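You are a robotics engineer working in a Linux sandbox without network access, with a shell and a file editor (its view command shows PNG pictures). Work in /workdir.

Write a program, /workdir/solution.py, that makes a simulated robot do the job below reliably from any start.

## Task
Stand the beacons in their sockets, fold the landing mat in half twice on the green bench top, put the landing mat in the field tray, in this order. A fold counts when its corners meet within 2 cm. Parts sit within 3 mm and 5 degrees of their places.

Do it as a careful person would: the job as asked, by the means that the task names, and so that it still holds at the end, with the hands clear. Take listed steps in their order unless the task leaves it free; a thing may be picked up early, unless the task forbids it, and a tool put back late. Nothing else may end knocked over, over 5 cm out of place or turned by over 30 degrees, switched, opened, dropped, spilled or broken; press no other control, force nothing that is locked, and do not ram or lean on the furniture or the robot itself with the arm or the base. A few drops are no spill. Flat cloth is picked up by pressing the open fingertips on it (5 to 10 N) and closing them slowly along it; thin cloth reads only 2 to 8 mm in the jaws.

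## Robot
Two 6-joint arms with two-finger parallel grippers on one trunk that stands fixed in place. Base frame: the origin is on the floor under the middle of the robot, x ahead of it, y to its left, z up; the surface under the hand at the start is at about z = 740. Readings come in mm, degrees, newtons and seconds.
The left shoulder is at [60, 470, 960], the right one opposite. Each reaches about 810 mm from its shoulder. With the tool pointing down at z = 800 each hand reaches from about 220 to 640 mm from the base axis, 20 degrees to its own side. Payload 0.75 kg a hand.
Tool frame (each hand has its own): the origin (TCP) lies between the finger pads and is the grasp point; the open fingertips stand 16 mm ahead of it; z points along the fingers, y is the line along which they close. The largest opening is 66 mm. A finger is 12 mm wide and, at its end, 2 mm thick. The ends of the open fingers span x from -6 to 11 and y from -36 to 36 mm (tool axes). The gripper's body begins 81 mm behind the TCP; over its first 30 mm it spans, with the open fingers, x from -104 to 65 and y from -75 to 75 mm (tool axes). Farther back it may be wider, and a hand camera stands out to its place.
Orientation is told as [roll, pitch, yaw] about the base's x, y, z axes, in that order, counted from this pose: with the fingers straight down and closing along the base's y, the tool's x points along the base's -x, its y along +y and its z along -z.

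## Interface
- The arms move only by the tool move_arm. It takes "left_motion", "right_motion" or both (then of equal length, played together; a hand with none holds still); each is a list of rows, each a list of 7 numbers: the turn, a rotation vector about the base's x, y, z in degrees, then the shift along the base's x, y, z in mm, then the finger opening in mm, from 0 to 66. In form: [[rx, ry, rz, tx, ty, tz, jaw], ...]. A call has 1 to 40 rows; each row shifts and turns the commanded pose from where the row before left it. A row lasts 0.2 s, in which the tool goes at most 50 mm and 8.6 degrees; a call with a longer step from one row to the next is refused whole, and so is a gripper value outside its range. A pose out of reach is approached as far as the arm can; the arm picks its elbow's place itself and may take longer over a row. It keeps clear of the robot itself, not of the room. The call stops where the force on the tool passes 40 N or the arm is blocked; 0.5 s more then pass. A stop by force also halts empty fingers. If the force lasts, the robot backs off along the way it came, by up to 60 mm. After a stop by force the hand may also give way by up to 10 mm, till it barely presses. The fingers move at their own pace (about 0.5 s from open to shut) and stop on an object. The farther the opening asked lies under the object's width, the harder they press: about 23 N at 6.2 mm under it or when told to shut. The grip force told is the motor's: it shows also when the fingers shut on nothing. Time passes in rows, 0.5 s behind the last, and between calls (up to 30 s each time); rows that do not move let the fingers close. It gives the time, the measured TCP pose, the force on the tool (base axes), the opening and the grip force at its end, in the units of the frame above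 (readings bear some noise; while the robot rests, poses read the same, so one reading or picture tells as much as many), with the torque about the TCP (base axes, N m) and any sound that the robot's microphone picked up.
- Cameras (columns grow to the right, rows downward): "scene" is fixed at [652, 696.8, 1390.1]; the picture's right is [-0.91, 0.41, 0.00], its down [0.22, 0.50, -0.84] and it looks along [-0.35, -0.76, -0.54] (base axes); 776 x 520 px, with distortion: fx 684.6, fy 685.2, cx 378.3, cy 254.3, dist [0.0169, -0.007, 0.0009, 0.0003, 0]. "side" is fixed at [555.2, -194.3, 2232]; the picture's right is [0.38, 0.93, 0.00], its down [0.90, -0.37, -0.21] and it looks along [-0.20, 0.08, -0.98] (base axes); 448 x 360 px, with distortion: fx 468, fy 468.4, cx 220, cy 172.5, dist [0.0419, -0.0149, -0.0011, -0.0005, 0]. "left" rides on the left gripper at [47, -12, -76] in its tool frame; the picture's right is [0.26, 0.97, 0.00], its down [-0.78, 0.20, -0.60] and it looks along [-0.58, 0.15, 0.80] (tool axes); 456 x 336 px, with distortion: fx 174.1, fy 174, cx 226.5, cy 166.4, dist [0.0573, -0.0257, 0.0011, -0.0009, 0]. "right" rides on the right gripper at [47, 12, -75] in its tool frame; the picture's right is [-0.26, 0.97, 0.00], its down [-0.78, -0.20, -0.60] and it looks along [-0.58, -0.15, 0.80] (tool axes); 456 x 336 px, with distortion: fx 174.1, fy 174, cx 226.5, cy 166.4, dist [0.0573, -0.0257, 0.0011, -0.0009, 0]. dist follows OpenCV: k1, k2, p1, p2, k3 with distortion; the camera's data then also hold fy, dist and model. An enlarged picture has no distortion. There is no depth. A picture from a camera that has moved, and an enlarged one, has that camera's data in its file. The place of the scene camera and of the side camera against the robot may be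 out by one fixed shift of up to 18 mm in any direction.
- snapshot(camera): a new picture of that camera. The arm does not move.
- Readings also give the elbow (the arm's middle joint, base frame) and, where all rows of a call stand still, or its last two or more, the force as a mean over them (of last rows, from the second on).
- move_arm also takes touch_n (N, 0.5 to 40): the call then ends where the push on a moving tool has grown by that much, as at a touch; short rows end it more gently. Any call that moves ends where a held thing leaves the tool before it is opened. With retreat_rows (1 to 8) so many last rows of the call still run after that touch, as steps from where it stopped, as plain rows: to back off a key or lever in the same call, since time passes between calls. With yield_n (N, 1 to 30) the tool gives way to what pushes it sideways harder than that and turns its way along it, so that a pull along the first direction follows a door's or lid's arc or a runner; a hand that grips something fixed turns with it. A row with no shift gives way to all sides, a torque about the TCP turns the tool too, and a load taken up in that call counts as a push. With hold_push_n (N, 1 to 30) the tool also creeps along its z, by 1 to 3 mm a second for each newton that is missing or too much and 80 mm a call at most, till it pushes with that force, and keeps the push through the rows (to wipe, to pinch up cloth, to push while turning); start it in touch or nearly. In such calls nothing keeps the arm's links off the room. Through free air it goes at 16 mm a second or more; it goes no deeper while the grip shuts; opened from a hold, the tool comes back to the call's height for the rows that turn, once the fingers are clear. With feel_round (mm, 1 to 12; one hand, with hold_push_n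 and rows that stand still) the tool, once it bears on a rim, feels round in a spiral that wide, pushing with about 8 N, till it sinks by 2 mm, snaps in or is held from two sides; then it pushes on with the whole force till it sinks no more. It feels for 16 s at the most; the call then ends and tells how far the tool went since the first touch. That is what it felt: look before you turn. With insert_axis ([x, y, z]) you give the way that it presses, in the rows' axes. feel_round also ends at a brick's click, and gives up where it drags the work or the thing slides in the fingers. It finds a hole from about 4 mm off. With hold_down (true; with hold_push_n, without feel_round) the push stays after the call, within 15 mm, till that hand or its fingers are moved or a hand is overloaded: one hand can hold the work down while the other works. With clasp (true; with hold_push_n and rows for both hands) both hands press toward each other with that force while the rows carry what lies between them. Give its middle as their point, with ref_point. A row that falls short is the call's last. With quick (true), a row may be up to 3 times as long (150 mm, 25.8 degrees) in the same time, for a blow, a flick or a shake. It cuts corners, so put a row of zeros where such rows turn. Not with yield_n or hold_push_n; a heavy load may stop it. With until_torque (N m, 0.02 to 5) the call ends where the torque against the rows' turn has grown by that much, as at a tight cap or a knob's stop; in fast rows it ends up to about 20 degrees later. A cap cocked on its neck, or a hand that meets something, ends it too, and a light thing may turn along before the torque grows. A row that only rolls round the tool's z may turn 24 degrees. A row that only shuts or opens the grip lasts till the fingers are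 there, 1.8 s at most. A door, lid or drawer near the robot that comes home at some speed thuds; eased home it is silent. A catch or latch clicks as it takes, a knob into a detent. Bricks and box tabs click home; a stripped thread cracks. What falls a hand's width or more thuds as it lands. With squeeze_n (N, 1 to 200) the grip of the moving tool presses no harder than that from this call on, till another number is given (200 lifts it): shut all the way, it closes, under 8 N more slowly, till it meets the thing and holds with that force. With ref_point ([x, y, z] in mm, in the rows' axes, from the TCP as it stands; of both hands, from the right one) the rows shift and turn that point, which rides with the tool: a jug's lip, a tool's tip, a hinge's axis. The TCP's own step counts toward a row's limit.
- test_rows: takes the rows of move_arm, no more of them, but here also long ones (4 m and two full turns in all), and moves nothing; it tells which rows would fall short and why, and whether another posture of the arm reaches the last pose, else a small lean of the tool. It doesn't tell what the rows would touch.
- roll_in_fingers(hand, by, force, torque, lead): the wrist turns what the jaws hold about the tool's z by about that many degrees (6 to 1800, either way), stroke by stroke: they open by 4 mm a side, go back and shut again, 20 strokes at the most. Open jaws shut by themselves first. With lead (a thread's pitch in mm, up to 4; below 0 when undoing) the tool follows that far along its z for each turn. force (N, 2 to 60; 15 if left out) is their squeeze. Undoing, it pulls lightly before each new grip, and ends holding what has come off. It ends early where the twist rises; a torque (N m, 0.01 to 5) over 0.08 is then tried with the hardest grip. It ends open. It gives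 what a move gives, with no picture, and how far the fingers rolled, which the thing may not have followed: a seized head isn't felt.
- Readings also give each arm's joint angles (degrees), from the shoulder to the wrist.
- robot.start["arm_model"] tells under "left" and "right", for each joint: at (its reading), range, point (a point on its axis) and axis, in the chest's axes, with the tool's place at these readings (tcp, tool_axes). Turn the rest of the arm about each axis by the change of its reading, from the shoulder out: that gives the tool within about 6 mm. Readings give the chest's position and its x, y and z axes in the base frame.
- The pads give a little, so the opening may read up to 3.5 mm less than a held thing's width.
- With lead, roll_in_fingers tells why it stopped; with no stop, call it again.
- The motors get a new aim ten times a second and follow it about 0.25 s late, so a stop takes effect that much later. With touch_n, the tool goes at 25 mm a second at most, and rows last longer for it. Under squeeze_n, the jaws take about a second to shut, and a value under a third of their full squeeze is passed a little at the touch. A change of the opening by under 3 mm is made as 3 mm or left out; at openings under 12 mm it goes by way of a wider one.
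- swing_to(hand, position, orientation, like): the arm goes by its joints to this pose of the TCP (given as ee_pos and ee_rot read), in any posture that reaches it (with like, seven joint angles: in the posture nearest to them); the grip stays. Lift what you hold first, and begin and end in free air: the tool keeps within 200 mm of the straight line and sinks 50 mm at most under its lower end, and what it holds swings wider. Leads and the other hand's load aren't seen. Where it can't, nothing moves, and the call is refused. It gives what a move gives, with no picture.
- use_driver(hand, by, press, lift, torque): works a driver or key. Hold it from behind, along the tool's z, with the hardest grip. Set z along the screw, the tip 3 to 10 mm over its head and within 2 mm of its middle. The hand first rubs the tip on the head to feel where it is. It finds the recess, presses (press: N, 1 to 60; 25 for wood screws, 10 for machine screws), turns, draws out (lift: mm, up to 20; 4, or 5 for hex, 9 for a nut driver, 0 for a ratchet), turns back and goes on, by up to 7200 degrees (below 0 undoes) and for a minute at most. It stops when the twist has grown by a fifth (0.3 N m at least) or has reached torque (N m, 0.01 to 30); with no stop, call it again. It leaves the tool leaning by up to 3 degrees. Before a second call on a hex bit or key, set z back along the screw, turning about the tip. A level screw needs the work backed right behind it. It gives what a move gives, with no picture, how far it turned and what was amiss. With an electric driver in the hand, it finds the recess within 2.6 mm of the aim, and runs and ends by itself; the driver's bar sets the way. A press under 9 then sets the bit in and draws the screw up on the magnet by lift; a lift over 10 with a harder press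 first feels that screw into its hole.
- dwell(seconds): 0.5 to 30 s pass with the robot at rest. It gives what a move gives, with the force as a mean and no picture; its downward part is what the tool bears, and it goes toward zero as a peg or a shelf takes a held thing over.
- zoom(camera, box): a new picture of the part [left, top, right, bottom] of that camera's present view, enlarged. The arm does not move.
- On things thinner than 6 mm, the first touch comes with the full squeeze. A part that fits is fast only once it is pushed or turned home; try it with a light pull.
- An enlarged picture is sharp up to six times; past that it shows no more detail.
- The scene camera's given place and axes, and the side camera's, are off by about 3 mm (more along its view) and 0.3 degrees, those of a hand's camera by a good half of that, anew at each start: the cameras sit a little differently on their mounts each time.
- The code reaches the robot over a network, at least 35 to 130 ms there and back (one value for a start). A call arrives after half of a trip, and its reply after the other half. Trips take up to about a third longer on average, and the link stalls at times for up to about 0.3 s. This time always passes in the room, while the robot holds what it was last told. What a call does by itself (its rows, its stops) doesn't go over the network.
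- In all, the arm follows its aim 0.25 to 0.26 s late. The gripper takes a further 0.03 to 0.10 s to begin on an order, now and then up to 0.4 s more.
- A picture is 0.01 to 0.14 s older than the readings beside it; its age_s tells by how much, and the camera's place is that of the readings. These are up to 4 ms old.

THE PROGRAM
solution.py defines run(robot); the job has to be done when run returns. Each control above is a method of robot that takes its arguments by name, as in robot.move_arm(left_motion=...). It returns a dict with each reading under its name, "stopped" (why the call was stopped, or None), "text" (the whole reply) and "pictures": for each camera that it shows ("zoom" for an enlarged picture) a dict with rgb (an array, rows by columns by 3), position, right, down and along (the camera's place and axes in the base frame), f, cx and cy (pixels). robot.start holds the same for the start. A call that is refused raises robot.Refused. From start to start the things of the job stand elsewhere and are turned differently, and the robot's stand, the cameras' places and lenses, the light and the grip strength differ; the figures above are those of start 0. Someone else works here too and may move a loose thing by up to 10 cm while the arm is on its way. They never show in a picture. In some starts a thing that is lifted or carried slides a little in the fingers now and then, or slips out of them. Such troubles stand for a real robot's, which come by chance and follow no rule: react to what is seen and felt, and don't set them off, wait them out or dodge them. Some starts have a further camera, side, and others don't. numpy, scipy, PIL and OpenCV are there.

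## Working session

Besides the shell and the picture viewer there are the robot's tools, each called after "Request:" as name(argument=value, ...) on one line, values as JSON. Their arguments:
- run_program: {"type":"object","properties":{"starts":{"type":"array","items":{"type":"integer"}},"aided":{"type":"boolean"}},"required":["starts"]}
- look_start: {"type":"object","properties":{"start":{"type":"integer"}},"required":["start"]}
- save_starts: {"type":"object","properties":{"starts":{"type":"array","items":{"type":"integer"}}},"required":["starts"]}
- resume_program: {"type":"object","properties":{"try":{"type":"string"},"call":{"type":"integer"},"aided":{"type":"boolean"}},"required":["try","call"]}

Start 0 reads:
clock: 0.0
left_ee_pos: [354.0, 20.0, 1012.7]
left_ee_rot: [0.7, 0.4, 0.0]
left_force: [1.5, -1.6, 0.8]
left_torque: [0.06, 0.02, -0.01]
left_opening: 66.0
left_finger_force: 0.0
left_joint angles: [56.9, 43.7, 0.0, 31.6, 0.0, 105.6, 56.8]
left_elbow: [196.9, 260.9, 1136.1]
right_ee_pos: [392.5, -325.9, 1052.5]
right_ee_rot: [-0.3, 0.5, 0.1]
right_force: [-0.4, 0.0, -0.8]
right_torque: [0.01, -0.02, 0.03]
right_opening: 66.0
right_finger_force: 0.1
right_joint angles: [23.5, 0.9, 0.0, 90.3, -0.1, 89.3, 23.3]
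right_elbow: [119.0, -444.1, 1259.0]
chest position: [0.1, -0.2, 959.9]
chest axes: [[1.0, 0.0, 0.0], [0.0, 1.0, 0.0], [0.0, 0.0, 1.0]]
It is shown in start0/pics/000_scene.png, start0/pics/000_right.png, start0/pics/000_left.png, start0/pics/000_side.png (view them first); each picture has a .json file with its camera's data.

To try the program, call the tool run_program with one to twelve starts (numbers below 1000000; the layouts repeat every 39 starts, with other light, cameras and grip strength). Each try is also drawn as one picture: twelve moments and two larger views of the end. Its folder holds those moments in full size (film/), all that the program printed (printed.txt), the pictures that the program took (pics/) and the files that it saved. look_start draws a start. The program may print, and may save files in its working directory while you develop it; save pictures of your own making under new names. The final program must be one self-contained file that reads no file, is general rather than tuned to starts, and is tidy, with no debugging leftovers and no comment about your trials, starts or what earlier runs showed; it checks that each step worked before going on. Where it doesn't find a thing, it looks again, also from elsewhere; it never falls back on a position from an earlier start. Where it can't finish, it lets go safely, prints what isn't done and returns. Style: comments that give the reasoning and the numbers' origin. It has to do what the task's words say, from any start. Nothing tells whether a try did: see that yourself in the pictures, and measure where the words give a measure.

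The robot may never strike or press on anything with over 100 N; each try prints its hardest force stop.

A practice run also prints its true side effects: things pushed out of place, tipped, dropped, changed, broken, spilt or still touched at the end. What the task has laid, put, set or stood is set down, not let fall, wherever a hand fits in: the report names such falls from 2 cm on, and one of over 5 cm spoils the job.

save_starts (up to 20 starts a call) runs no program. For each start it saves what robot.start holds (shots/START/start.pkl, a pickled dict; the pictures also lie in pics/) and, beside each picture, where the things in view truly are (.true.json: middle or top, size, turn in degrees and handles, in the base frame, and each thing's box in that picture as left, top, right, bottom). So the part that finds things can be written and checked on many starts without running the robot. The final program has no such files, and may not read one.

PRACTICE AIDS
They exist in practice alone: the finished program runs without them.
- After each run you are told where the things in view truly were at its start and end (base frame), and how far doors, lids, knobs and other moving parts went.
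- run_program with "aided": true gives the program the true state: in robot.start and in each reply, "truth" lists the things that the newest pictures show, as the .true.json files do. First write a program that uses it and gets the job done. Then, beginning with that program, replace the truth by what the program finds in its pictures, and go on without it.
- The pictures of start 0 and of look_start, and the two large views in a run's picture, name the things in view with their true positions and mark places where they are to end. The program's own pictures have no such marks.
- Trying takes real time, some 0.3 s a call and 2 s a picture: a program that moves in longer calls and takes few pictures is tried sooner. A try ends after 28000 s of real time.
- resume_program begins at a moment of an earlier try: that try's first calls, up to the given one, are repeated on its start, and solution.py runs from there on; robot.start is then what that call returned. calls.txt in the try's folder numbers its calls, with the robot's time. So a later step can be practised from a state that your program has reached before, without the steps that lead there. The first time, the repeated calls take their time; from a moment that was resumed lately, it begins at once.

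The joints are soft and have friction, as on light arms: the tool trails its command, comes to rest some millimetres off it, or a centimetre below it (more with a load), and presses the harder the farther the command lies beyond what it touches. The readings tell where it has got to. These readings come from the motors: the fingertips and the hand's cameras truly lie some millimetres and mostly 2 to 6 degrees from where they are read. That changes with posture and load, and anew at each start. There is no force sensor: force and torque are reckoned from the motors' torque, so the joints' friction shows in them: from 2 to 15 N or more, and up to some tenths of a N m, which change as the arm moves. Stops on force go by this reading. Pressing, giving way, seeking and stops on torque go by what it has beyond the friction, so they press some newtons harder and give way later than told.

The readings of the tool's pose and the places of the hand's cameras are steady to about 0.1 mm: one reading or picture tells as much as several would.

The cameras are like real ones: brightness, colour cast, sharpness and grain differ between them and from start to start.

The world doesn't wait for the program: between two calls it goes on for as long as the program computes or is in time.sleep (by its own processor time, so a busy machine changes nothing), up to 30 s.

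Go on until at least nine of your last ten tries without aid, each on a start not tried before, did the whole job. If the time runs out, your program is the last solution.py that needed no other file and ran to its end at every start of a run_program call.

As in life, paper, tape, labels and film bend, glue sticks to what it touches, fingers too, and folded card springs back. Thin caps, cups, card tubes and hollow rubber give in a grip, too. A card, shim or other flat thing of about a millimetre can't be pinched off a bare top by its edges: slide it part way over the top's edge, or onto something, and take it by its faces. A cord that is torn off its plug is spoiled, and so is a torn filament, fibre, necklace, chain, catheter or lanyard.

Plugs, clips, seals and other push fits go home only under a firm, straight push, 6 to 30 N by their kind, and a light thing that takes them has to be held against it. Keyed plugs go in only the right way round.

```bash
cd /workdir; ls -laR . | head -50; cat start0/pics/*.json; nproc; free -g; python3 -c "import numpy, scipy, cv2, PIL; print(numpy.__version__, scipy.__version__, cv2.__version__, PIL.__version__)"; pip list 2>/dev/null
```

```text
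.:
total 16
drwxr-xr-x  4 agent agent 4096 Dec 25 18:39 .
drwxr-xr-x 22 root  root  4096 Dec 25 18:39 ..
drwxr-xr-x  2 agent agent 4096 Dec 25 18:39 pics
drwxr-xr-x  3 agent agent 4096 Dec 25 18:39 start0

./pics:
total 8
drwxr-xr-x 2 agent agent 4096 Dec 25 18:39 .
drwxr-xr-x 4 agent agent 4096 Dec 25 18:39 ..

./start0:
total 12
drwxr-xr-x 3 agent agent 4096 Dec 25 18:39 .
drwxr-xr-x 4 agent agent 4096 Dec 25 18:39 ..
drwxr-xr-x 2 agent agent 4096 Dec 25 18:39 pics

./start0/pics:
total 1064
drwxr-xr-x 2 agent agent   4096 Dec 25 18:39 .
drwxr-xr-x 3 agent agent   4096 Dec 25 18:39 ..
-rw-r--r-- 1 agent agent    273 Jan  1  1970 000_left.json
-rw-r--r-- 1 agent agent 230036 Jan  1  1970 000_left.png
-rw-r--r-- 1 agent agent    278 Jan  1  1970 000_right.json
-rw-r--r-- 1 agent agent 182357 Jan  1  1970 000_right.png
-rw-r--r-- 1 agent agent    272 Jan  1  1970 000_scene.json
-rw-r--r-- 1 agent agent 439550 Jan  1  1970 000_scene.png
-rw-r--r-- 1 agent agent    276 Jan  1  1970 000_side.json
-rw-r--r-- 1 agent agent 203186 Jan  1  1970 000_side.png
{"position": [306.8, 6.3, 1087.6], "right": [-0.2552, 0.9668, 0.0144], "down": [0.7808, 0.1973, 0.5927], "along": [0.5702, 0.1625, -0.8053], "f": 174.1, "cx": 226.5, "cy": 166.4, "fy": 174.0, "dist": [0.0573, -0.0257, 0.0011, -0.0009, 0], "model": "radial", "age_s": 0.027}{"position": [346.6, -313.5, 1127.4], "right": [0.2537, 0.9673, -0.0063], "down": [0.7819, -0.2013, 0.5901], "along": [0.5694, -0.1546, -0.8074], "f": 174.1, "cx": 226.5, "cy": 166.4, "fy": 174.0, "dist": [0.0573, -0.0257, 0.0011, -0.0009, 0], "model": "radial", "age_s": 0.037}{"position": [652.0, 696.8, 1390.1], "right": [-0.9111, 0.4121, 0.0], "down": [0.2241, 0.4955, -0.8392], "along": [-0.3458, -0.7646, -0.5439], "f": 684.6, "cx": 378.3, "cy": 254.3, "fy":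 685.2, "dist": [0.0169, -0.007, 0.0009, 0.0003, 0], "model": "radial", "age_s": 0.08}{"position": [555.2, -194.3, 2232.0], "right": [0.3772, 0.9261, 0.0], "down": [0.9046, -0.3684, -0.2145], "along": [-0.1986, 0.0809, -0.9767], "f": 468.0, "cx": 220.0, "cy": 172.5, "fy": 468.4, "dist": [0.0419, -0.0149, -0.0011, -0.0005, 0], "model": "radial", "age_s": 0.044}2
               total        used        free      shared  buff/cache   available
Mem:               3           0           3           0           0           3
Swap:              0           0           0
2.3.5 1.16.1 4.12.0 12.3.0
```

View /workdir/start0/pics/000_scene.png

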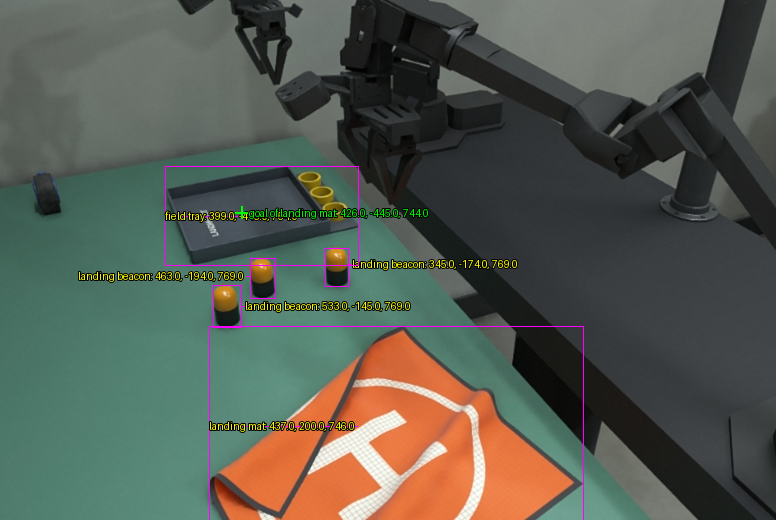

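View /workdir/start0/pics/000_side.png

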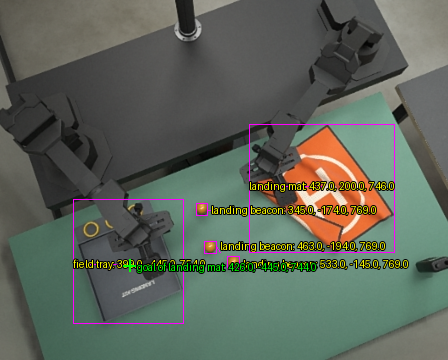

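View /workdir/start0/pics/000_left.png

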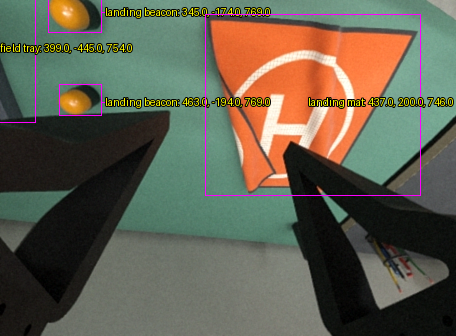

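View /workdir/start0/pics/000_right.png

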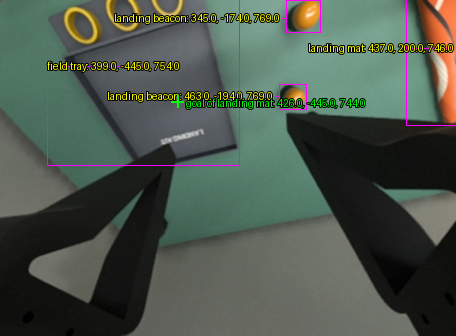

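Request:
save_starts(starts=[0,1,2,3,4,5,6,7,8,9,10,11,12,13,14,15,16,17,18,19])

```text
shots/0: start.pkl, pics/000_scene.true.json, pics/000_right.true.json, pics/000_left.true.json, pics/000_side.true.json
shots/1: start.pkl, pics/000_scene.true.json, pics/000_right.true.json, pics/000_left.true.json, pics/000_side.true.json
shots/2: start.pkl, pics/000_scene.true.json, pics/000_right.true.json, pics/000_left.true.json, pics/000_side.true.json
shots/3: start.pkl, pics/000_scene.true.json, pics/000_right.true.json, pics/000_left.true.json, pics/000_side.true.json
shots/4: start.pkl, pics/000_scene.true.json, pics/000_right.true.json, pics/000_left.true.json, pics/000_side.true.json
shots/5: start.pkl, pics/000_scene.true.json, pics/000_right.true.json, pics/000_left.true.json, pics/000_side.true.json
shots/6: start.pkl, pics/000_scene.true.json, pics/000_right.true.json, pics/000_left.true.json, pics/000_side.true.json
shots/7: start.pkl, pics/000_scene.true.json, pics/000_right.true.json, pics/000_left.true.json, pics/000_side.true.json
shots/8: start.pkl, pics/000_scene.true.json, pics/000_right.true.json, pics/000_left.true.json, pics/000_side.true.json
shots/9: start.pkl, pics/000_scene.true.json, pics/000_right.true.json, pics/000_left.true.json, pics/000_side.true.json
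shots/10: start.pkl, pics/000_scene.true.json, pics/000_right.true.json, pics/000_left.true.json, pics/000_side.true.json
shots/11: start.pkl, pics/000_scene.true.json, pics/000_right.true.json, pics/000_left.true.json, pics/000_side.true.json
shots/12: start.pkl, pics/000_scene.true.json, pics/000_right.true.json, pics/000_left.true.json, pics/000_side.true.json
shots/13: start.pkl, pics/000_scene.true.json, pics/000_right.true.json, pics/000_left.true.json, pics/000_side.true.json
shots/14: start.pkl, pics/000_scene.true.json, pics/000_right.true.json, pics/000_left.true.json, pics/000_side.true.json
shots/15: start.pkl, pics/000_scene.true.json, pics/000_right.true.json, pics/000_left.true.json, pics/000_side.true.json
shots/16: start.pkl, pics/000_scene.true.json, pics/000_right.true.json, pics/000_left.true.json, pics/000_side.true.json
shots/17: start.pkl, pics/000_scene.true.json, pics/000_right.true.json, pics/000_left.true.json, pics/000_side.true.json
shots/18: start.pkl, pics/000_scene.true.json, pics/000_right.true.json, pics/000_left.true.json, pics/000_side.true.json
shots/19: start.pkl, pics/000_scene.true.json, pics/000_right.true.json, pics/000_left.true.json, pics/000_side.true.json
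```

```bash
cd /workdir; ls shots/0 shots/0/pics; cat shots/0/pics/000_scene.true.json; echo; python3 -c "
import pickle
s=pickle.load(open('shots/0/start.pkl','rb'))
for k,v in s.items():
    if k=='pictures':
        for c,p in v.items(): print(c,{a:(b if a!='rgb' else b.shape) for a,b in p.items()})
    else: print(k,v)
"
```

```text
shots/0:
pics
start.pkl

shots/0/pics:
000_left.json
000_left.png
000_left.true.json
000_right.json
000_right.png
000_right.true.json
000_scene.json
000_scene.png
000_scene.true.json
000_side.json
000_side.png
000_side.true.json
{"time_s": 0.0, "things": [{"name": "landing beacon", "centre": [463.0, -194.0, 769.0], "size": [36.0, 36.0, 59.0], "yaw": 178.0, "tilt": 0, "foot_top_z": [740.0, 799.0], "box": [250, 258, 275, 298]}, {"name": "landing beacon", "centre": [345.0, -174.0, 769.0], "size": [36.0, 36.0, 59.0], "yaw": -137.0, "tilt": 0, "foot_top_z": [740.0, 799.0], "box": [325, 248, 348, 286]}, {"name": "landing beacon", "centre": [533.0, -145.0, 769.0], "size": [36.0, 36.0, 59.0], "yaw": -57.0, "tilt": 0, "foot_top_z": [740.0, 799.0], "box": [213, 285, 241, 327]}, {"name": "landing mat", "centre": [437.0, 200.0, 746.0], "corners": [[235.0, 317.0, 740.0], [302.0, -12.0, 751.0], [626.0, 161.0, 756.0], [589.0, 385.0, 740.0]], "top_z": 774.0, "own_corners": [[235.0, 317.0, 740.0], [302.0, -12.0, 751.0], [563.0, 222.0, 741.0], [589.0, 385.0, 740.0]], "lies_open": 0.82, "box": [209, 326, 583, 521]}, {"name": "green bench top", "top": [548.0, -120.0, 740.0], "size": [1280.0, 680.0], "yaw": -90.0}, {"name": "field tray", "top": [426.0, -445.0, 744.0], "size": [240.0, 240.0], "yaw": -90.0}, {"name": "field tray", "centre": [399.0, -445.0, 754.0], "size": [252.0, 306.0, 28.0], "yaw": -90.0, "tilt": 0, "foot_top_z": [740.0, 768.0], "box": [165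, 166, 358, 265]}]}
stopped None
text clock: 0.0
left_ee_pos: [354.0, 20.0, 1012.7]
left_ee_rot: [0.7, 0.4, 0.0]
left_force: [1.5, -1.6, 0.8]
left_torque: [0.06, 0.02, -0.01]
left_opening: 66.0
left_finger_force: 0.0
left_joint angles: [56.9, 43.7, 0.0, 31.6, 0.0, 105.6, 56.8]
left_elbow: [196.9, 260.9, 1136.1]
right_ee_pos: [392.5, -325.9, 1052.5]
right_ee_rot: [-0.3, 0.5, 0.1]
right_force: [-0.4, 0.0, -0.8]
right_torque: [0.01, -0.02, 0.03]
right_opening: 66.0
right_finger_force: 0.1
right_joint angles: [23.5, 0.9, 0.0, 90.3, -0.1, 89.3, 23.3]
right_elbow: [119.0, -444.1, 1259.0]
chest position: [0.1, -0.2, 959.9]
chest axes: [[1.0, 0.0, 0.0], [0.0, 1.0, 0.0], [0.0, 0.0, 1.0]]
clock 0.0
left_ee_pos [354.0, 20.0, 1012.7]
left_ee_rot [0.7, 0.4, 0.0]
left_force [1.5, -1.6, 0.8]
left_torque [0.06, 0.02, -0.01]
left_opening 66.0
left_finger_force 0.0
left_joint angles [56.9, 43.7, 0.0, 31.6, 0.0, 105.6, 56.8]
left_elbow [196.9, 260.9, 1136.1]
right_ee_pos [392.5, -325.9, 1052.5]
right_ee_rot [-0.3, 0.5, 0.1]
right_force [-0.4, 0.0, -0.8]
right_torque [0.01, -0.02, 0.03]
right_opening 66.0
right_finger_force 0.1
right_joint angles [23.5, 0.9, 0.0, 90.3, -0.1, 89.3, 23.3]
right_elbow [119.0, -444.1, 1259.0]
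chest position [0.1, -0.2, 959.9]
chest axes [[1.0, 0.0, 0.0], [0.0, 1.0, 0.0], [0.0, 0.0, 1.0]]
scene {'position': array([ 652. ,  696.8, 1390.1]), 'right': array([-0.9111,  0.4121,  0.    ]), 'down': array([ 0.2241,  0.4955, -0.8392]), 'along': array([-0.3458, -0.7646, -0.5439]), 'f': 684.6, 'cx': 378.3, 'cy': 254.3, 'fy': 685.2, 'dist': array([ 0.0169, -0.007 ,  0.0009,  0.0003,  0.    ]), 'model': 'radial', 'age_s': 0.08, 'rgb': (520, 776, 3)}
right {'position': array([ 346.6, -313.5, 1127.4]), 'right': array([ 0.2537,  0.9673, -0.0063]), 'down': array([ 0.7819, -0.2013,  0.5901]), 'along': array([ 0.5694, -0.1546, -0.8074]), 'f': 174.1, 'cx': 226.5, 'cy': 166.4, 'fy': 174.0, 'dist': array([ 0.0573, -0.0257,  0.0011, -0.0009,  0.    ]), 'model': 'radial', 'age_s': 0.037, 'rgb': (336, 456, 3)}
left {'position': array([ 306.8,    6.3, 1087.6]), 'right': array([-0.2552,  0.9668,  0.0144]), 'down': array([0.7808, 0.1973, 0.5927]), 'along': array([ 0.5702,  0.1625, -0.8053]), 'f': 174.1, 'cx': 226.5, 'cy': 166.4, 'fy': 174.0, 'dist': array([ 0.0573, -0.0257,  0.0011, -0.0009,  0.    ]), 'model': 'radial', 'age_s': 0.027, 'rgb': (336, 456, 3)}
side {'position': array([ 555.2, -194.3, 2232. ]), 'right': array([0.3772, 0.9261, 0.    ]), 'down': array([ 0.9046, -0.3684, -0.2145]), 'along': array([-0.1986,  0.0809, -0.9767]), 'f': 468.0, 'cx': 220.0, 'cy': 172.5, 'fy': 468.4, 'dist': array([ 0.0419, -0.0149, -0.0011, -0.0005,  0.    ]), 'model': 'radial', 'age_s': 0.044, 'rgb': (360, 448, 3)}
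arm_model {'left': {'at': [56.85, 43.67, 0.0, 31.57, 0.04, 105.6, 56.77], 'range': [[-175.0, 175.0], [-104.0, 70.0], [0.0, 0.0], [2.0, 178.0], [-175.0, 175.0], [-105.0, 126.0], [-175.0, 175.0]], 'point': [[60.0, 470.0, -48.1], [60.0, 470.0, 0.0], [60.0, 470.0, 0.0], [196.8, 260.5, 175.9], [302.6, 98.6, 226.9], [355.4, 17.6, 252.3], [354.5, 18.9, 147.6]], 'axis': [[0.0, 0.0, -1.0], [0.8373, 0.5468, 0.0], [0.0, 0.0, 0.0], [0.8373, 0.5468, 0.0], [-0.5288, 0.8096, -0.2548], [0.8374, 0.5467, -0.0007], [0.0086, -0.0119, 0.9999]], 'slides': [False, False, False, False, False, False, False], 'tcp': [353.8, 20.0, 52.6], 'tool_axes': [[-1.0, 0.0008, 0.0078], [0.0009, 0.9999, 0.0119], [-0.0078, 0.0119, -0.9999]]}, 'right': {'at': [23.49, 0.94, 0.0, 90.34, -0.06, 89.34, 23.31], 'range': [[-175.0, 175.0], [-104.0, 70.0], [0.0, 0.0], [2.0, 178.0], [-175.0, 175.0], [-105.0, 126.0], [-175.0, 175.0]], 'point': [[60.0, -470.0, -48.0], [60.0, -470.0, 0.0], [60.0, -470.0, 0.0], [119.1, -444.3, 299.0], [302.5, -364.6, 294.5], [394.2, -324.8, 292.3], [393.2, -325.3, 187.5]], 'axis': [[0.0, 0.0, 1.0], [-0.3986, 0.9171, 0.0], [0.0, 0.0, 0.0], [-0.3986, 0.9171, 0.0], [0.9169, 0.3985, -0.0224], [-0.3986, 0.9171, -0.001], [-0.0095, -0.0053, -0.9999]], 'slides': [False, False, False, False, False, False, False], 'tcp': [392.4, -325.8, 92.5], 'tool_axes': [[-1.0, -0.0023, 0.0088], [-0.0024, 1.0, -0.0052], [-0.0087, -0.0053, -0.9999]]}}
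```

Request:
save_starts(starts=[20,21,22,23,24,25,26,27,28,29,30,31,32,33,34,35,36,37,38])

```text
shots/20: start.pkl, pics/000_scene.true.json, pics/000_right.true.json, pics/000_left.true.json, pics/000_side.true.json
shots/21: start.pkl, pics/000_scene.true.json, pics/000_right.true.json, pics/000_left.true.json, pics/000_side.true.json
shots/22: start.pkl, pics/000_scene.true.json, pics/000_right.true.json, pics/000_left.true.json, pics/000_side.true.json
shots/23: start.pkl, pics/000_scene.true.json, pics/000_right.true.json, pics/000_left.true.json, pics/000_side.true.json
shots/24: start.pkl, pics/000_scene.true.json, pics/000_right.true.json, pics/000_left.true.json, pics/000_side.true.json
shots/25: start.pkl, pics/000_scene.true.json, pics/000_right.true.json, pics/000_left.true.json, pics/000_side.true.json
shots/26: start.pkl, pics/000_scene.true.json, pics/000_right.true.json, pics/000_left.true.json, pics/000_side.true.json
shots/27: start.pkl, pics/000_scene.true.json, pics/000_right.true.json, pics/000_left.true.json, pics/000_side.true.json
shots/28: start.pkl, pics/000_scene.true.json, pics/000_right.true.json, pics/000_left.true.json, pics/000_side.true.json
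shots/29: start.pkl, pics/000_scene.true.json, pics/000_right.true.json, pics/000_left.true.json, pics/000_side.true.json
shots/30: start.pkl, pics/000_scene.true.json, pics/000_right.true.json, pics/000_left.true.json, pics/000_side.true.json
shots/31: start.pkl, pics/000_scene.true.json, pics/000_right.true.json, pics/000_left.true.json, pics/000_side.true.json
shots/32: start.pkl, pics/000_scene.true.json, pics/000_right.true.json, pics/000_left.true.json, pics/000_side.true.json
shots/33: start.pkl, pics/000_scene.true.json, pics/000_right.true.json, pics/000_left.true.json, pics/000_side.true.json
shots/34: start.pkl, pics/000_scene.true.json, pics/000_right.true.json, pics/000_left.true.json, pics/000_side.true.json
shots/35: start.pkl, pics/000_scene.true.json, pics/000_right.true.json, pics/000_left.true.json, pics/000_side.true.json
shots/36: start.pkl, pics/000_scene.true.json, pics/000_right.true.json, pics/000_left.true.json, pics/000_side.true.json
shots/37: start.pkl, pics/000_scene.true.json, pics/000_right.true.json, pics/000_left.true.json, pics/000_side.true.json
shots/38: start.pkl, pics/000_scene.true.json, pics/000_right.true.json, pics/000_left.true.json, pics/000_side.true.json
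```

```bash
cd /workdir; mkdir -p dev view; cat > dev/mont.py <<'E'
import pickle, numpy as np, cv2, json, glob
def load(i): return pickle.load(open(f'/workdir/shots/{i}/start.pkl','rb'))
for cam in ['scene','side']:
  for k in range(0,39,12):
    ims=[]
    for i in range(k,min(39,k+12)):
        s=load(i)
        if cam in s['pictures']:
            im=cv2.resize(s['pictures'][cam]['rgb'],(520,350),interpolation=cv2.INTER_AREA)
        else: im=np.zeros((350,520,3),np.uint8)
        im=im.copy(); cv2.putText(im,str(i),(5,25),0,0.8,(255,255,0),2); ims.append(im)
    while len(ims)<12: ims.append(np.zeros((350,520,3),np.uint8))
    M=np.vstack([np.hstack(ims[r*3:r*3+3]) for r in range(4)])
    cv2.imwrite(f'/workdir/view/{cam}_{k}.png',M[...,::-1])
for i in range(39):
    s=load(i)
    T={}
    things=[]
    for f in glob.glob(f'/workdir/shots/{i}/pics/*.true.json'):
        for t in json.load(open(f))['things']:
            t.pop('box',None)
            if t not in things: things.append(t)
    print(i,list(s['pictures']),[p['rgb'].shape[:2] for p in s['pictures'].values()], s['left_ee_pos'],s['right_ee_pos'],s['chest position'])
    for t in things:
        n=t.pop('name')
        if n=='landing beacon': print('   B',t['centre'],t['size'],t['tilt'])
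        else: print('   ',n,t)
E
python3 dev/mont.py > view/list.txt; head -c 14000 view/list.txt
```

```text
0 ['scene', 'right', 'left', 'side'] [(520, 776), (336, 456), (336, 456), (360, 448)] [354.0, 20.0, 1012.7] [392.5, -325.9, 1052.5] [0.1, -0.2, 959.9]
   B [463.0, -194.0, 769.0] [36.0, 36.0, 59.0] 0
   B [345.0, -174.0, 769.0] [36.0, 36.0, 59.0] 0
   B [533.0, -145.0, 769.0] [36.0, 36.0, 59.0] 0
    landing mat {'centre': [437.0, 200.0, 746.0], 'corners': [[235.0, 317.0, 740.0], [302.0, -12.0, 751.0], [626.0, 161.0, 756.0], [589.0, 385.0, 740.0]], 'top_z': 774.0, 'own_corners': [[235.0, 317.0, 740.0], [302.0, -12.0, 751.0], [563.0, 222.0, 741.0], [589.0, 385.0, 740.0]], 'lies_open': 0.82}
    green bench top {'top': [548.0, -120.0, 740.0], 'size': [1280.0, 680.0], 'yaw': -90.0}
    field tray {'top': [426.0, -445.0, 744.0], 'size': [240.0, 240.0], 'yaw': -90.0}
    field tray {'centre': [399.0, -445.0, 754.0], 'size': [252.0, 306.0, 28.0], 'yaw': -90.0, 'tilt': 0, 'foot_top_z': [740.0, 768.0]}
1 ['scene', 'right', 'left', 'side'] [(520, 776), (336, 456), (336, 456), (360, 448)] [349.1, 58.7, 996.0] [341.6, -241.7, 1062.2] [0.1, 0.1, 959.9]
   B [468.0, -121.0, 769.0] [36.0, 36.0, 59.0] 0
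   B [392.0, -150.0, 769.0] [36.0, 36.0, 59.0] 0
   B [476.0, -273.0, 769.0] [36.0, 36.0, 59.0] 0
    landing mat {'centre': [494.0, 86.0, 746.0], 'corners': [[301.0, 219.0, 740.0], [343.0, -115.0, 753.0], [678.0, 33.0, 756.0], [659.0, 259.0, 740.0]], 'top_z': 774.0, 'own_corners': [[301.0, 219.0, 740.0], [343.0, -115.0, 753.0], [621.0, 99.0, 741.0], [659.0, 259.0, 740.0]], 'lies_open': 0.81}
    green bench top {'top': [548.0, -120.0, 740.0], 'size': [1280.0, 680.0], 'yaw': -90.0}
    field tray {'top': [426.0, -445.0, 744.0], 'size': [240.0, 240.0], 'yaw': -90.0}
    field tray {'centre': [399.0, -445.0, 754.0], 'size': [252.0, 306.0, 28.0], 'yaw': -90.0, 'tilt': 0, 'foot_top_z': [740.0, 768.0]}
2 ['scene', 'right', 'left', 'side'] [(520, 776), (336, 456), (336, 456), (360, 448)] [353.5, 25.5, 1028.3] [326.4, -312.6, 1070.7] [0.1, 0.2, 960.0]
   B [331.0, -243.0, 769.0] [36.0, 36.0, 59.0] 0
   B [415.0, -256.0, 769.0] [36.0, 36.0, 59.0] 0
   B [470.0, -159.0, 769.0] [36.0, 36.0, 59.0] 0
    landing mat {'centre': [445.0, 72.0, 746.0], 'corners': [[263.0, 219.0, 740.0], [279.0, -117.0, 753.0], [625.0, 5.0, 756.0], [623.0, 231.0, 740.0]], 'top_z': 774.0, 'own_corners': [[263.0, 219.0, 740.0], [279.0, -117.0, 753.0], [573.0, 75.0, 741.0], [623.0, 231.0, 740.0]], 'lies_open': 0.8}
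    green bench top {'top': [548.0, -120.0, 740.0], 'size': [1280.0, 680.0], 'yaw': -90.0}
    field tray {'top': [426.0, -445.0, 744.0], 'size': [240.0, 240.0], 'yaw': -90.0}
    field tray {'centre': [399.0, -445.0, 754.0], 'size': [252.0, 306.0, 28.0], 'yaw': -90.0, 'tilt': 0, 'foot_top_z': [740.0, 768.0]}
3 ['scene', 'right', 'left', 'side'] [(520, 776), (336, 456), (336, 456), (360, 448)] [289.8, 17.9, 1046.0] [354.1, -375.8, 972.7] [-0.1, -0.1, 960.1]
   B [329.0, -92.0, 770.0] [36.0, 36.0, 59.0] 1
   B [402.0, -257.0, 769.0] [36.0, 36.0, 59.0] 0
   B [287.0, -202.0, 769.0] [36.0, 36.0, 59.0] 0
    landing mat {'centre': [461.0, 110.0, 746.0], 'corners': [[249.0, 216.0, 740.0], [343.0, -113.0, 740.0], [651.0, 85.0, 754.0], [598.0, 306.0, 740.0]], 'top_z': 777.0, 'own_corners': [[249.0, 216.0, 740.0], [343.0, -113.0, 740.0], [581.0, 135.0, 741.0], [598.0, 306.0, 740.0]], 'lies_open': 0.84}
    green bench top {'top': [548.0, -120.0, 740.0], 'size': [1280.0, 680.0], 'yaw': -90.0}
    field tray {'top': [426.0, -445.0, 744.0], 'size': [240.0, 240.0], 'yaw': -90.0}
    field tray {'centre': [399.0, -445.0, 754.0], 'size': [252.0, 306.0, 28.0], 'yaw': -90.0, 'tilt': 0, 'foot_top_z': [740.0, 768.0]}
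4 ['scene', 'right', 'left', 'side'] [(520, 776), (336, 456), (336, 456), (360, 448)] [288.9, -8.7, 948.6] [324.6, -326.8, 1077.2] [0.2, 0.0, 959.9]
   B [278.0, -213.0, 769.0] [36.0, 36.0, 59.0] 0
   B [379.0, -223.0, 769.0] [36.0, 36.0, 59.0] 0
   B [469.0, -201.0, 769.0] [36.0, 36.0, 59.0] 0
    landing mat {'centre': [437.0, 97.0, 746.0], 'corners': [[242.0, 228.0, 740.0], [289.0, -107.0, 751.0], [622.0, 47.0, 757.0], [599.0, 272.0, 740.0]], 'top_z': 775.0, 'own_corners': [[242.0, 228.0, 740.0], [289.0, -107.0, 751.0], [562.0, 111.0, 741.0], [599.0, 272.0, 740.0]], 'lies_open': 0.82}
    green bench top {'top': [548.0, -170.0, 740.0], 'size': [1280.0, 680.0], 'yaw': -90.0}
    field tray {'top': [426.0, -495.0, 744.0], 'size': [240.0, 240.0], 'yaw': -90.0}
    field tray {'centre': [399.0, -495.0, 754.0], 'size': [252.0, 306.0, 28.0], 'yaw': -90.0, 'tilt': 0, 'foot_top_z': [740.0, 768.0]}
5 ['scene', 'right', 'left', 'side'] [(520, 776), (336, 456), (336, 456), (360, 448)] [288.5, -14.4, 948.5] [407.4, -432.3, 999.4] [-0.0, -0.1, 960.0]
   B [367.0, -181.0, 769.0] [36.0, 36.0, 59.0] 0
   B [456.0, -305.0, 769.0] [36.0, 36.0, 59.0] 0
   B [582.0, -232.0, 769.0] [36.0, 36.0, 59.0] 0
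    landing mat {'centre': [465.0, 95.0, 746.0], 'corners': [[283.0, 242.0, 740.0], [300.0, -95.0, 753.0], [645.0, 28.0, 756.0], [642.0, 254.0, 740.0]], 'top_z': 774.0, 'own_corners': [[283.0, 242.0, 740.0], [300.0, -95.0, 753.0], [592.0, 98.0, 741.0], [642.0, 254.0, 740.0]], 'lies_open': 0.82}
    green bench top {'top': [548.0, -170.0, 740.0], 'size': [1280.0, 680.0], 'yaw': -90.0}
    field tray {'top': [426.0, -495.0, 744.0], 'size': [240.0, 240.0], 'yaw': -90.0}
    field tray {'centre': [399.0, -495.0, 754.0], 'size': [252.0, 306.0, 28.0], 'yaw': -90.0, 'tilt': 0, 'foot_top_z': [740.0, 768.0]}
6 ['scene', 'right', 'left', 'side'] [(520, 776), (336, 456), (336, 456), (360, 448)] [353.5, 21.6, 1000.5] [376.8, -306.3, 980.9] [-0.0, -0.1, 959.9]
   B [551.0, -129.0, 769.0] [36.0, 36.0, 59.0] 0
   B [634.0, -231.0, 769.0] [36.0, 36.0, 59.0] 0
   B [537.0, -257.0, 769.0] [36.0, 36.0, 59.0] 0
    landing mat {'centre': [409.0, 155.0, 746.0], 'corners': [[208.0, 274.0, 740.0], [273.0, -57.0, 751.0], [597.0, 115.0, 757.0], [562.0, 339.0, 740.0]], 'top_z': 774.0, 'own_corners': [[208.0, 274.0, 740.0], [273.0, -57.0, 751.0], [534.0, 176.0, 741.0], [562.0, 339.0, 740.0]], 'lies_open': 0.82}
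    green bench top {'top': [548.0, -120.0, 740.0], 'size': [1280.0, 680.0], 'yaw': -90.0}
    field tray {'top': [426.0, -445.0, 744.0], 'size': [240.0, 240.0], 'yaw': -90.0}
    field tray {'centre': [399.0, -445.0, 754.0], 'size': [252.0, 306.0, 28.0], 'yaw': -90.0, 'tilt': 0, 'foot_top_z': [740.0, 768.0]}
7 ['scene', 'right', 'left', 'side'] [(520, 776), (336, 456), (336, 456), (360, 448)] [353.1, 26.5, 1022.8] [339.8, -352.1, 1016.5] [0.3, -0.1, 960.0]
   B [272.0, -239.0, 769.0] [36.0, 36.0, 59.0] 0
   B [366.0, -99.0, 769.0] [36.0, 36.0, 59.0] 0
   B [423.0, -178.0, 769.0] [36.0, 36.0, 59.0] 0
    landing mat {'centre': [480.0, 147.0, 746.0], 'corners': [[300.0, 297.0, 740.0], [312.0, -40.0, 753.0], [660.0, 77.0, 756.0], [660.0, 304.0, 740.0]], 'top_z': 774.0, 'own_corners': [[300.0, 297.0, 740.0], [312.0, -40.0, 753.0], [608.0, 149.0, 741.0], [660.0, 304.0, 740.0]], 'lies_open': 0.81}
    green bench top {'top': [548.0, -120.0, 740.0], 'size': [1280.0, 680.0], 'yaw': -90.0}
    field tray {'top': [426.0, -445.0, 744.0], 'size': [240.0, 240.0], 'yaw': -90.0}
    field tray {'centre': [399.0, -445.0, 754.0], 'size': [252.0, 306.0, 28.0], 'yaw': -90.0, 'tilt': 0, 'foot_top_z': [740.0, 768.0]}
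8 ['scene', 'right', 'left', 'side'] [(520, 776), (336, 456), (336, 456), (360, 448)] [351.3, 41.2, 981.3] [441.7, -381.5, 1045.0] [-0.2, 0.2, 959.9]
   B [452.0, -133.0, 769.0] [36.0, 36.0, 59.0] 0
   B [564.0, -270.0, 769.0] [36.0, 36.0, 59.0] 0
   B [298.0, -267.0, 769.0] [36.0, 36.0, 59.0] 0
    landing mat {'centre': [443.0, 89.0, 746.0], 'corners': [[257.0, 231.0, 740.0], [283.0, -105.0, 752.0], [625.0, 27.0, 756.0], [616.0, 253.0, 740.0]], 'top_z': 774.0, 'own_corners': [[257.0, 231.0, 740.0], [283.0, -105.0, 752.0], [570.0, 95.0, 741.0], [616.0, 253.0, 740.0]], 'lies_open': 0.82}
    green bench top {'top': [548.0, -120.0, 740.0], 'size': [1280.0, 680.0], 'yaw': -90.0}
    field tray {'top': [426.0, -445.0, 744.0], 'size': [240.0, 240.0], 'yaw': -90.0}
    field tray {'centre': [399.0, -445.0, 754.0], 'size': [252.0, 306.0, 28.0], 'yaw': -90.0, 'tilt': 0, 'foot_top_z': [740.0, 768.0]}
9 ['scene', 'right', 'left', 'side'] [(520, 776), (336, 456), (336, 456), (360, 448)] [349.7, 51.5, 970.0] [350.8, -271.2, 1013.5] [0.1, -0.0, 959.9]
   B [294.0, -92.0, 769.0] [36.0, 36.0, 59.0] 0
   B [513.0, -254.0, 769.0] [36.0, 36.0, 59.0] 0
   B [426.0, -226.0, 769.0] [36.0, 36.0, 59.0] 0
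    landing mat {'centre': [489.0, 154.0, 746.0], 'corners': [[269.0, 239.0, 740.0], [394.0, -79.0, 752.0], [682.0, 148.0, 756.0], [607.0, 362.0, 740.0]], 'top_z': 774.0, 'own_corners': [[269.0, 239.0, 740.0], [394.0, -79.0, 752.0], [609.0, 198.0, 741.0], [607.0, 362.0, 740.0]], 'lies_open': 0.82}
    green bench top {'top': [548.0, -120.0, 740.0], 'size': [1280.0, 680.0], 'yaw': -90.0}
    field tray {'top': [426.0, -445.0, 744.0], 'size': [240.0, 240.0], 'yaw': -90.0}
    field tray {'centre': [399.0, -445.0, 754.0], 'size': [252.0, 306.0, 28.0], 'yaw': -90.0, 'tilt': 0, 'foot_top_z': [740.0, 768.0]}
10 ['scene', 'right', 'left', 'side'] [(520, 776), (336, 456), (336, 456), (360, 448)] [353.1, 24.3, 978.5] [322.6, -331.5, 1050.2] [-0.0, -0.1, 959.9]
   B [255.0, -115.0, 769.0] [36.0, 36.0, 59.0] 0
   B [442.0, -183.0, 769.0] [36.0, 36.0, 59.0] 0
   B [318.0, -227.0, 769.0] [36.0, 36.0, 59.0] 0
    landing mat {'centre': [477.0, 141.0, 746.0], 'corners': [[264.0, 8.0, 752.0], [631.0, 25.0, 755.0], [693.0, 244.0, 740.0], [345.0, 335.0, 740.0]], 'top_z': 774.0, 'own_corners': [[345.0, 335.0, 740.0], [264.0, 8.0, 752.0], [601.0, 107.0, 741.0], [693.0, 244.0, 740.0]], 'lies_open': 0.82}
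    green bench top {'top': [548.0, -120.0, 740.0], 'size': [1280.0, 680.0], 'yaw': -90.0}
    field tray {'top': [426.0, -445.0, 744.0], 'size': [240.0, 240.0], 'yaw': -90.0}
    field tray {'centre': [399.0, -445.0, 754.0], 'size': [252.0, 306.0, 28.0], 'yaw': -90.0, 'tilt': 0, 'foot_top_z': [740.0, 768.0]}
11 ['scene', 'right', 'left', 'side'] [(520, 776), (336, 456), (336, 456), (360, 448)] [288.2, 33.2, 1052.5] [364.1, -319.8, 1058.1] [0.1, -0.2, 959.9]
   B [335.0, -239.0, 769.0] [36.0, 36.0, 59.0] 0
   B [434.0, -226.0, 769.0] [36.0, 36.0, 59.0] 0
   B [502.0, -154.0, 769.0] [36.0, 36.0, 59.0] 0
    landing mat {'centre': [448.0, 129.0, 746.0], 'corners': [[266.0, -44.0, 751.0], [621.0, 46.0, 757.0], [640.0, 271.0, 740.0], [281.0, 293.0, 740.0]], 'top_z': 775.0, 'own_corners': [[281.0, 293.0, 740.0], [266.0, -44.0, 751.0], [574.0, 120.0, 741.0], [640.0, 271.0, 740.0]], 'lies_open': 0.82}
    green bench top {'top': [548.0, -120.0, 740.0], 'size': [1280.0, 680.0], 'yaw': -90.0}
    field tray {'top': [426.0, -445.0, 744.0], 'size': [240.0, 240.0], 'yaw': -90.0}
    field tray {'centre': [399.0, -445.0, 754.0], 'size': [252.0, 306.0, 28.0], 'yaw': -90.0, 'tilt': 0, 'foot_top_z': [740.0, 768.0]}
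12 ['scene', 'right', 'left', 'side'] [(520, 776), (336, 456), (336, 456), (360, 448)] [289.4, 22.6, 1043.8] [357.8, -305.4, 982.7] [0.1, 0.0, 959.9]
   B [507.0, -319.0, 769.0] [36.0, 36.0, 59.0] 0
   B [622.0, -275.0, 769.0] [36.0, 36.0, 59.0] 0
   B [505.0, -183.0, 769.0] [36.0, 36.0, 59.0] 0
    landing mat {'centre': [377.0, 101.0, 746.0], 'corners': [[201.0, 255.0, 740.0], [204.0, -82.0, 752.0], [554.0, 27.0, 756.0], [561.0, 255.0, 740.0]], 'top_z': 774.0, 'own_corners': [[201.0, 255.0, 740.0], [204.0, -82.0, 752.0], [505.0, 99.0, 741.0], [561.0, 255.0, 740.0]], 'lies_open': 0.8}
    green bench top {'top': [548.0, -170.0, 740.0], 'size': [1280.0, 680.0], 'yaw': -90.0}
    field tray {'top': [426.0, -495.0, 744.0], 'size': [240.0, 240.0], 'yaw': -90.0}
    field tray {'centre': [399.0, -495.0, 754.0], 'size': [252.0, 306.0, 28.0], 'yaw': -90.0, 'tilt': 0, 'foot_top_z': [740.0, 768.0]}
13 ['scene', 'right', 'left', 'side'] [(520, 776), (336, 456), (336, 456), (360, 448)] [354.6, 11.4, 1007.1] [424.9, -328.7, 1011.0] [0.0, 0.0, 959.8]
   B [292.0, -180.0, 769.0] [36.0, 36.0, 59.0] 0
   B [579.0, -245.0, 769.0] [36.0, 36.0, 59.0] 0
   B [560.0, -151.0, 769.0] [36.0, 36.0, 59.0] 0
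    landing mat {'centre': [435.0, 163.0, 746.0], 'corners': [[211.0, 231.0, 740.0], [354.0, -75.0, 753.0], [628.0, 169.0, 756.0], [539.0, 379.0, 740.0]], 'top_z': 774.0, 'own_corners': [[211.0, 231.0, 740.0], [354.0, -75.0, 753.0], [552.0, 215.0, 741.0], [539.0, 379.0, 740.0]], 'lies_open': 0.82}
    green bench top {'top': [548.0, -120.0, 740.0], 'size': [1280.0, 680.0], 'yaw': -90.0}
    field tray {'top': [426.0, -445.0, 744.0], 'size': [240.0, 240.0], 'yaw': -90.0}
    field tray {'centre': [399.0, -445.0, 754.0], 'size': [252.0, 306.0, 28.0], 'yaw': -90.0, 'tilt': 0, 'foot_top_z': [740.0, 768.0]}
14 ['scene', 'right', 'left', 'side'] [(520, 776), (336, 456), (336, 456), (360, 448)] [353.4, 2.0, 968.9] [316.0, -374.4, 1065.2] [0.1, 0.0, 960.0]
   B [407.0, -307.0, 769.0] [36.0, 36.0, 59.0] 0
   B [339.0, -234.0, 769.0] [36.0, 36.0, 59.0] 0
   B [316.0, -157.0, 769.0] [36.0, 36.0, 59.0] 0
    landing mat {'centre': [469.0, 65.0, 746.0], 'corners': [[281.0, -102.0, 751.0], [640.0, -24.0, 756.0], [665.0, 204.0, 740.0], [307.0, 235.0, 740.0]], 'top_z': 774.0, 'own_corners': [[307.0, 235.0, 740.0], [281.0, -102.0, 751.0], [596.0, 51.0, 741.0], [665.0, 204.0, 740.0]], 'lies_open': 0.82}
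    green bench top {'top': [548.0, -170.0, 740.0], 'size': [1280.0, 680.0], 'yaw': -90.0}
    field tray {'top': [426.0, -495.0, 744.0], 'size': [240.0, 240.0], 'yaw': -90.0}
    field tray {'centre': [399.0, -495.0, 754.0], 'size': [252.0, 306.0, 28.0], 'yaw': -90.0, 'tilt': 0, 'foot_top_z': [740.0, 768.0]}
15 ['scene', 'right', 'left', 'side'] [(520, 776), (336, 456), (336, 456), (360, 448)] [289.9, 7.4, 1047.8] [455.0, -328.0, 1023.3] [0.0, 0.0, 960.0]
   B [416.0, -225.0, 769.0] [36.0, 36.0, 59.0] 0
   B [383.0, -130.0, 769.0] [36.0, 36.0, 59.0] 0
   B [615.0, -176.0, 769.0] [36.0, 36.0, 59.0] 0
    landing mat {'centre': [453.0, 97.0, 746.0], 'corners': [[272.0, 247.0, 740.0], [286.0, -91.0, 752.0], [633
```

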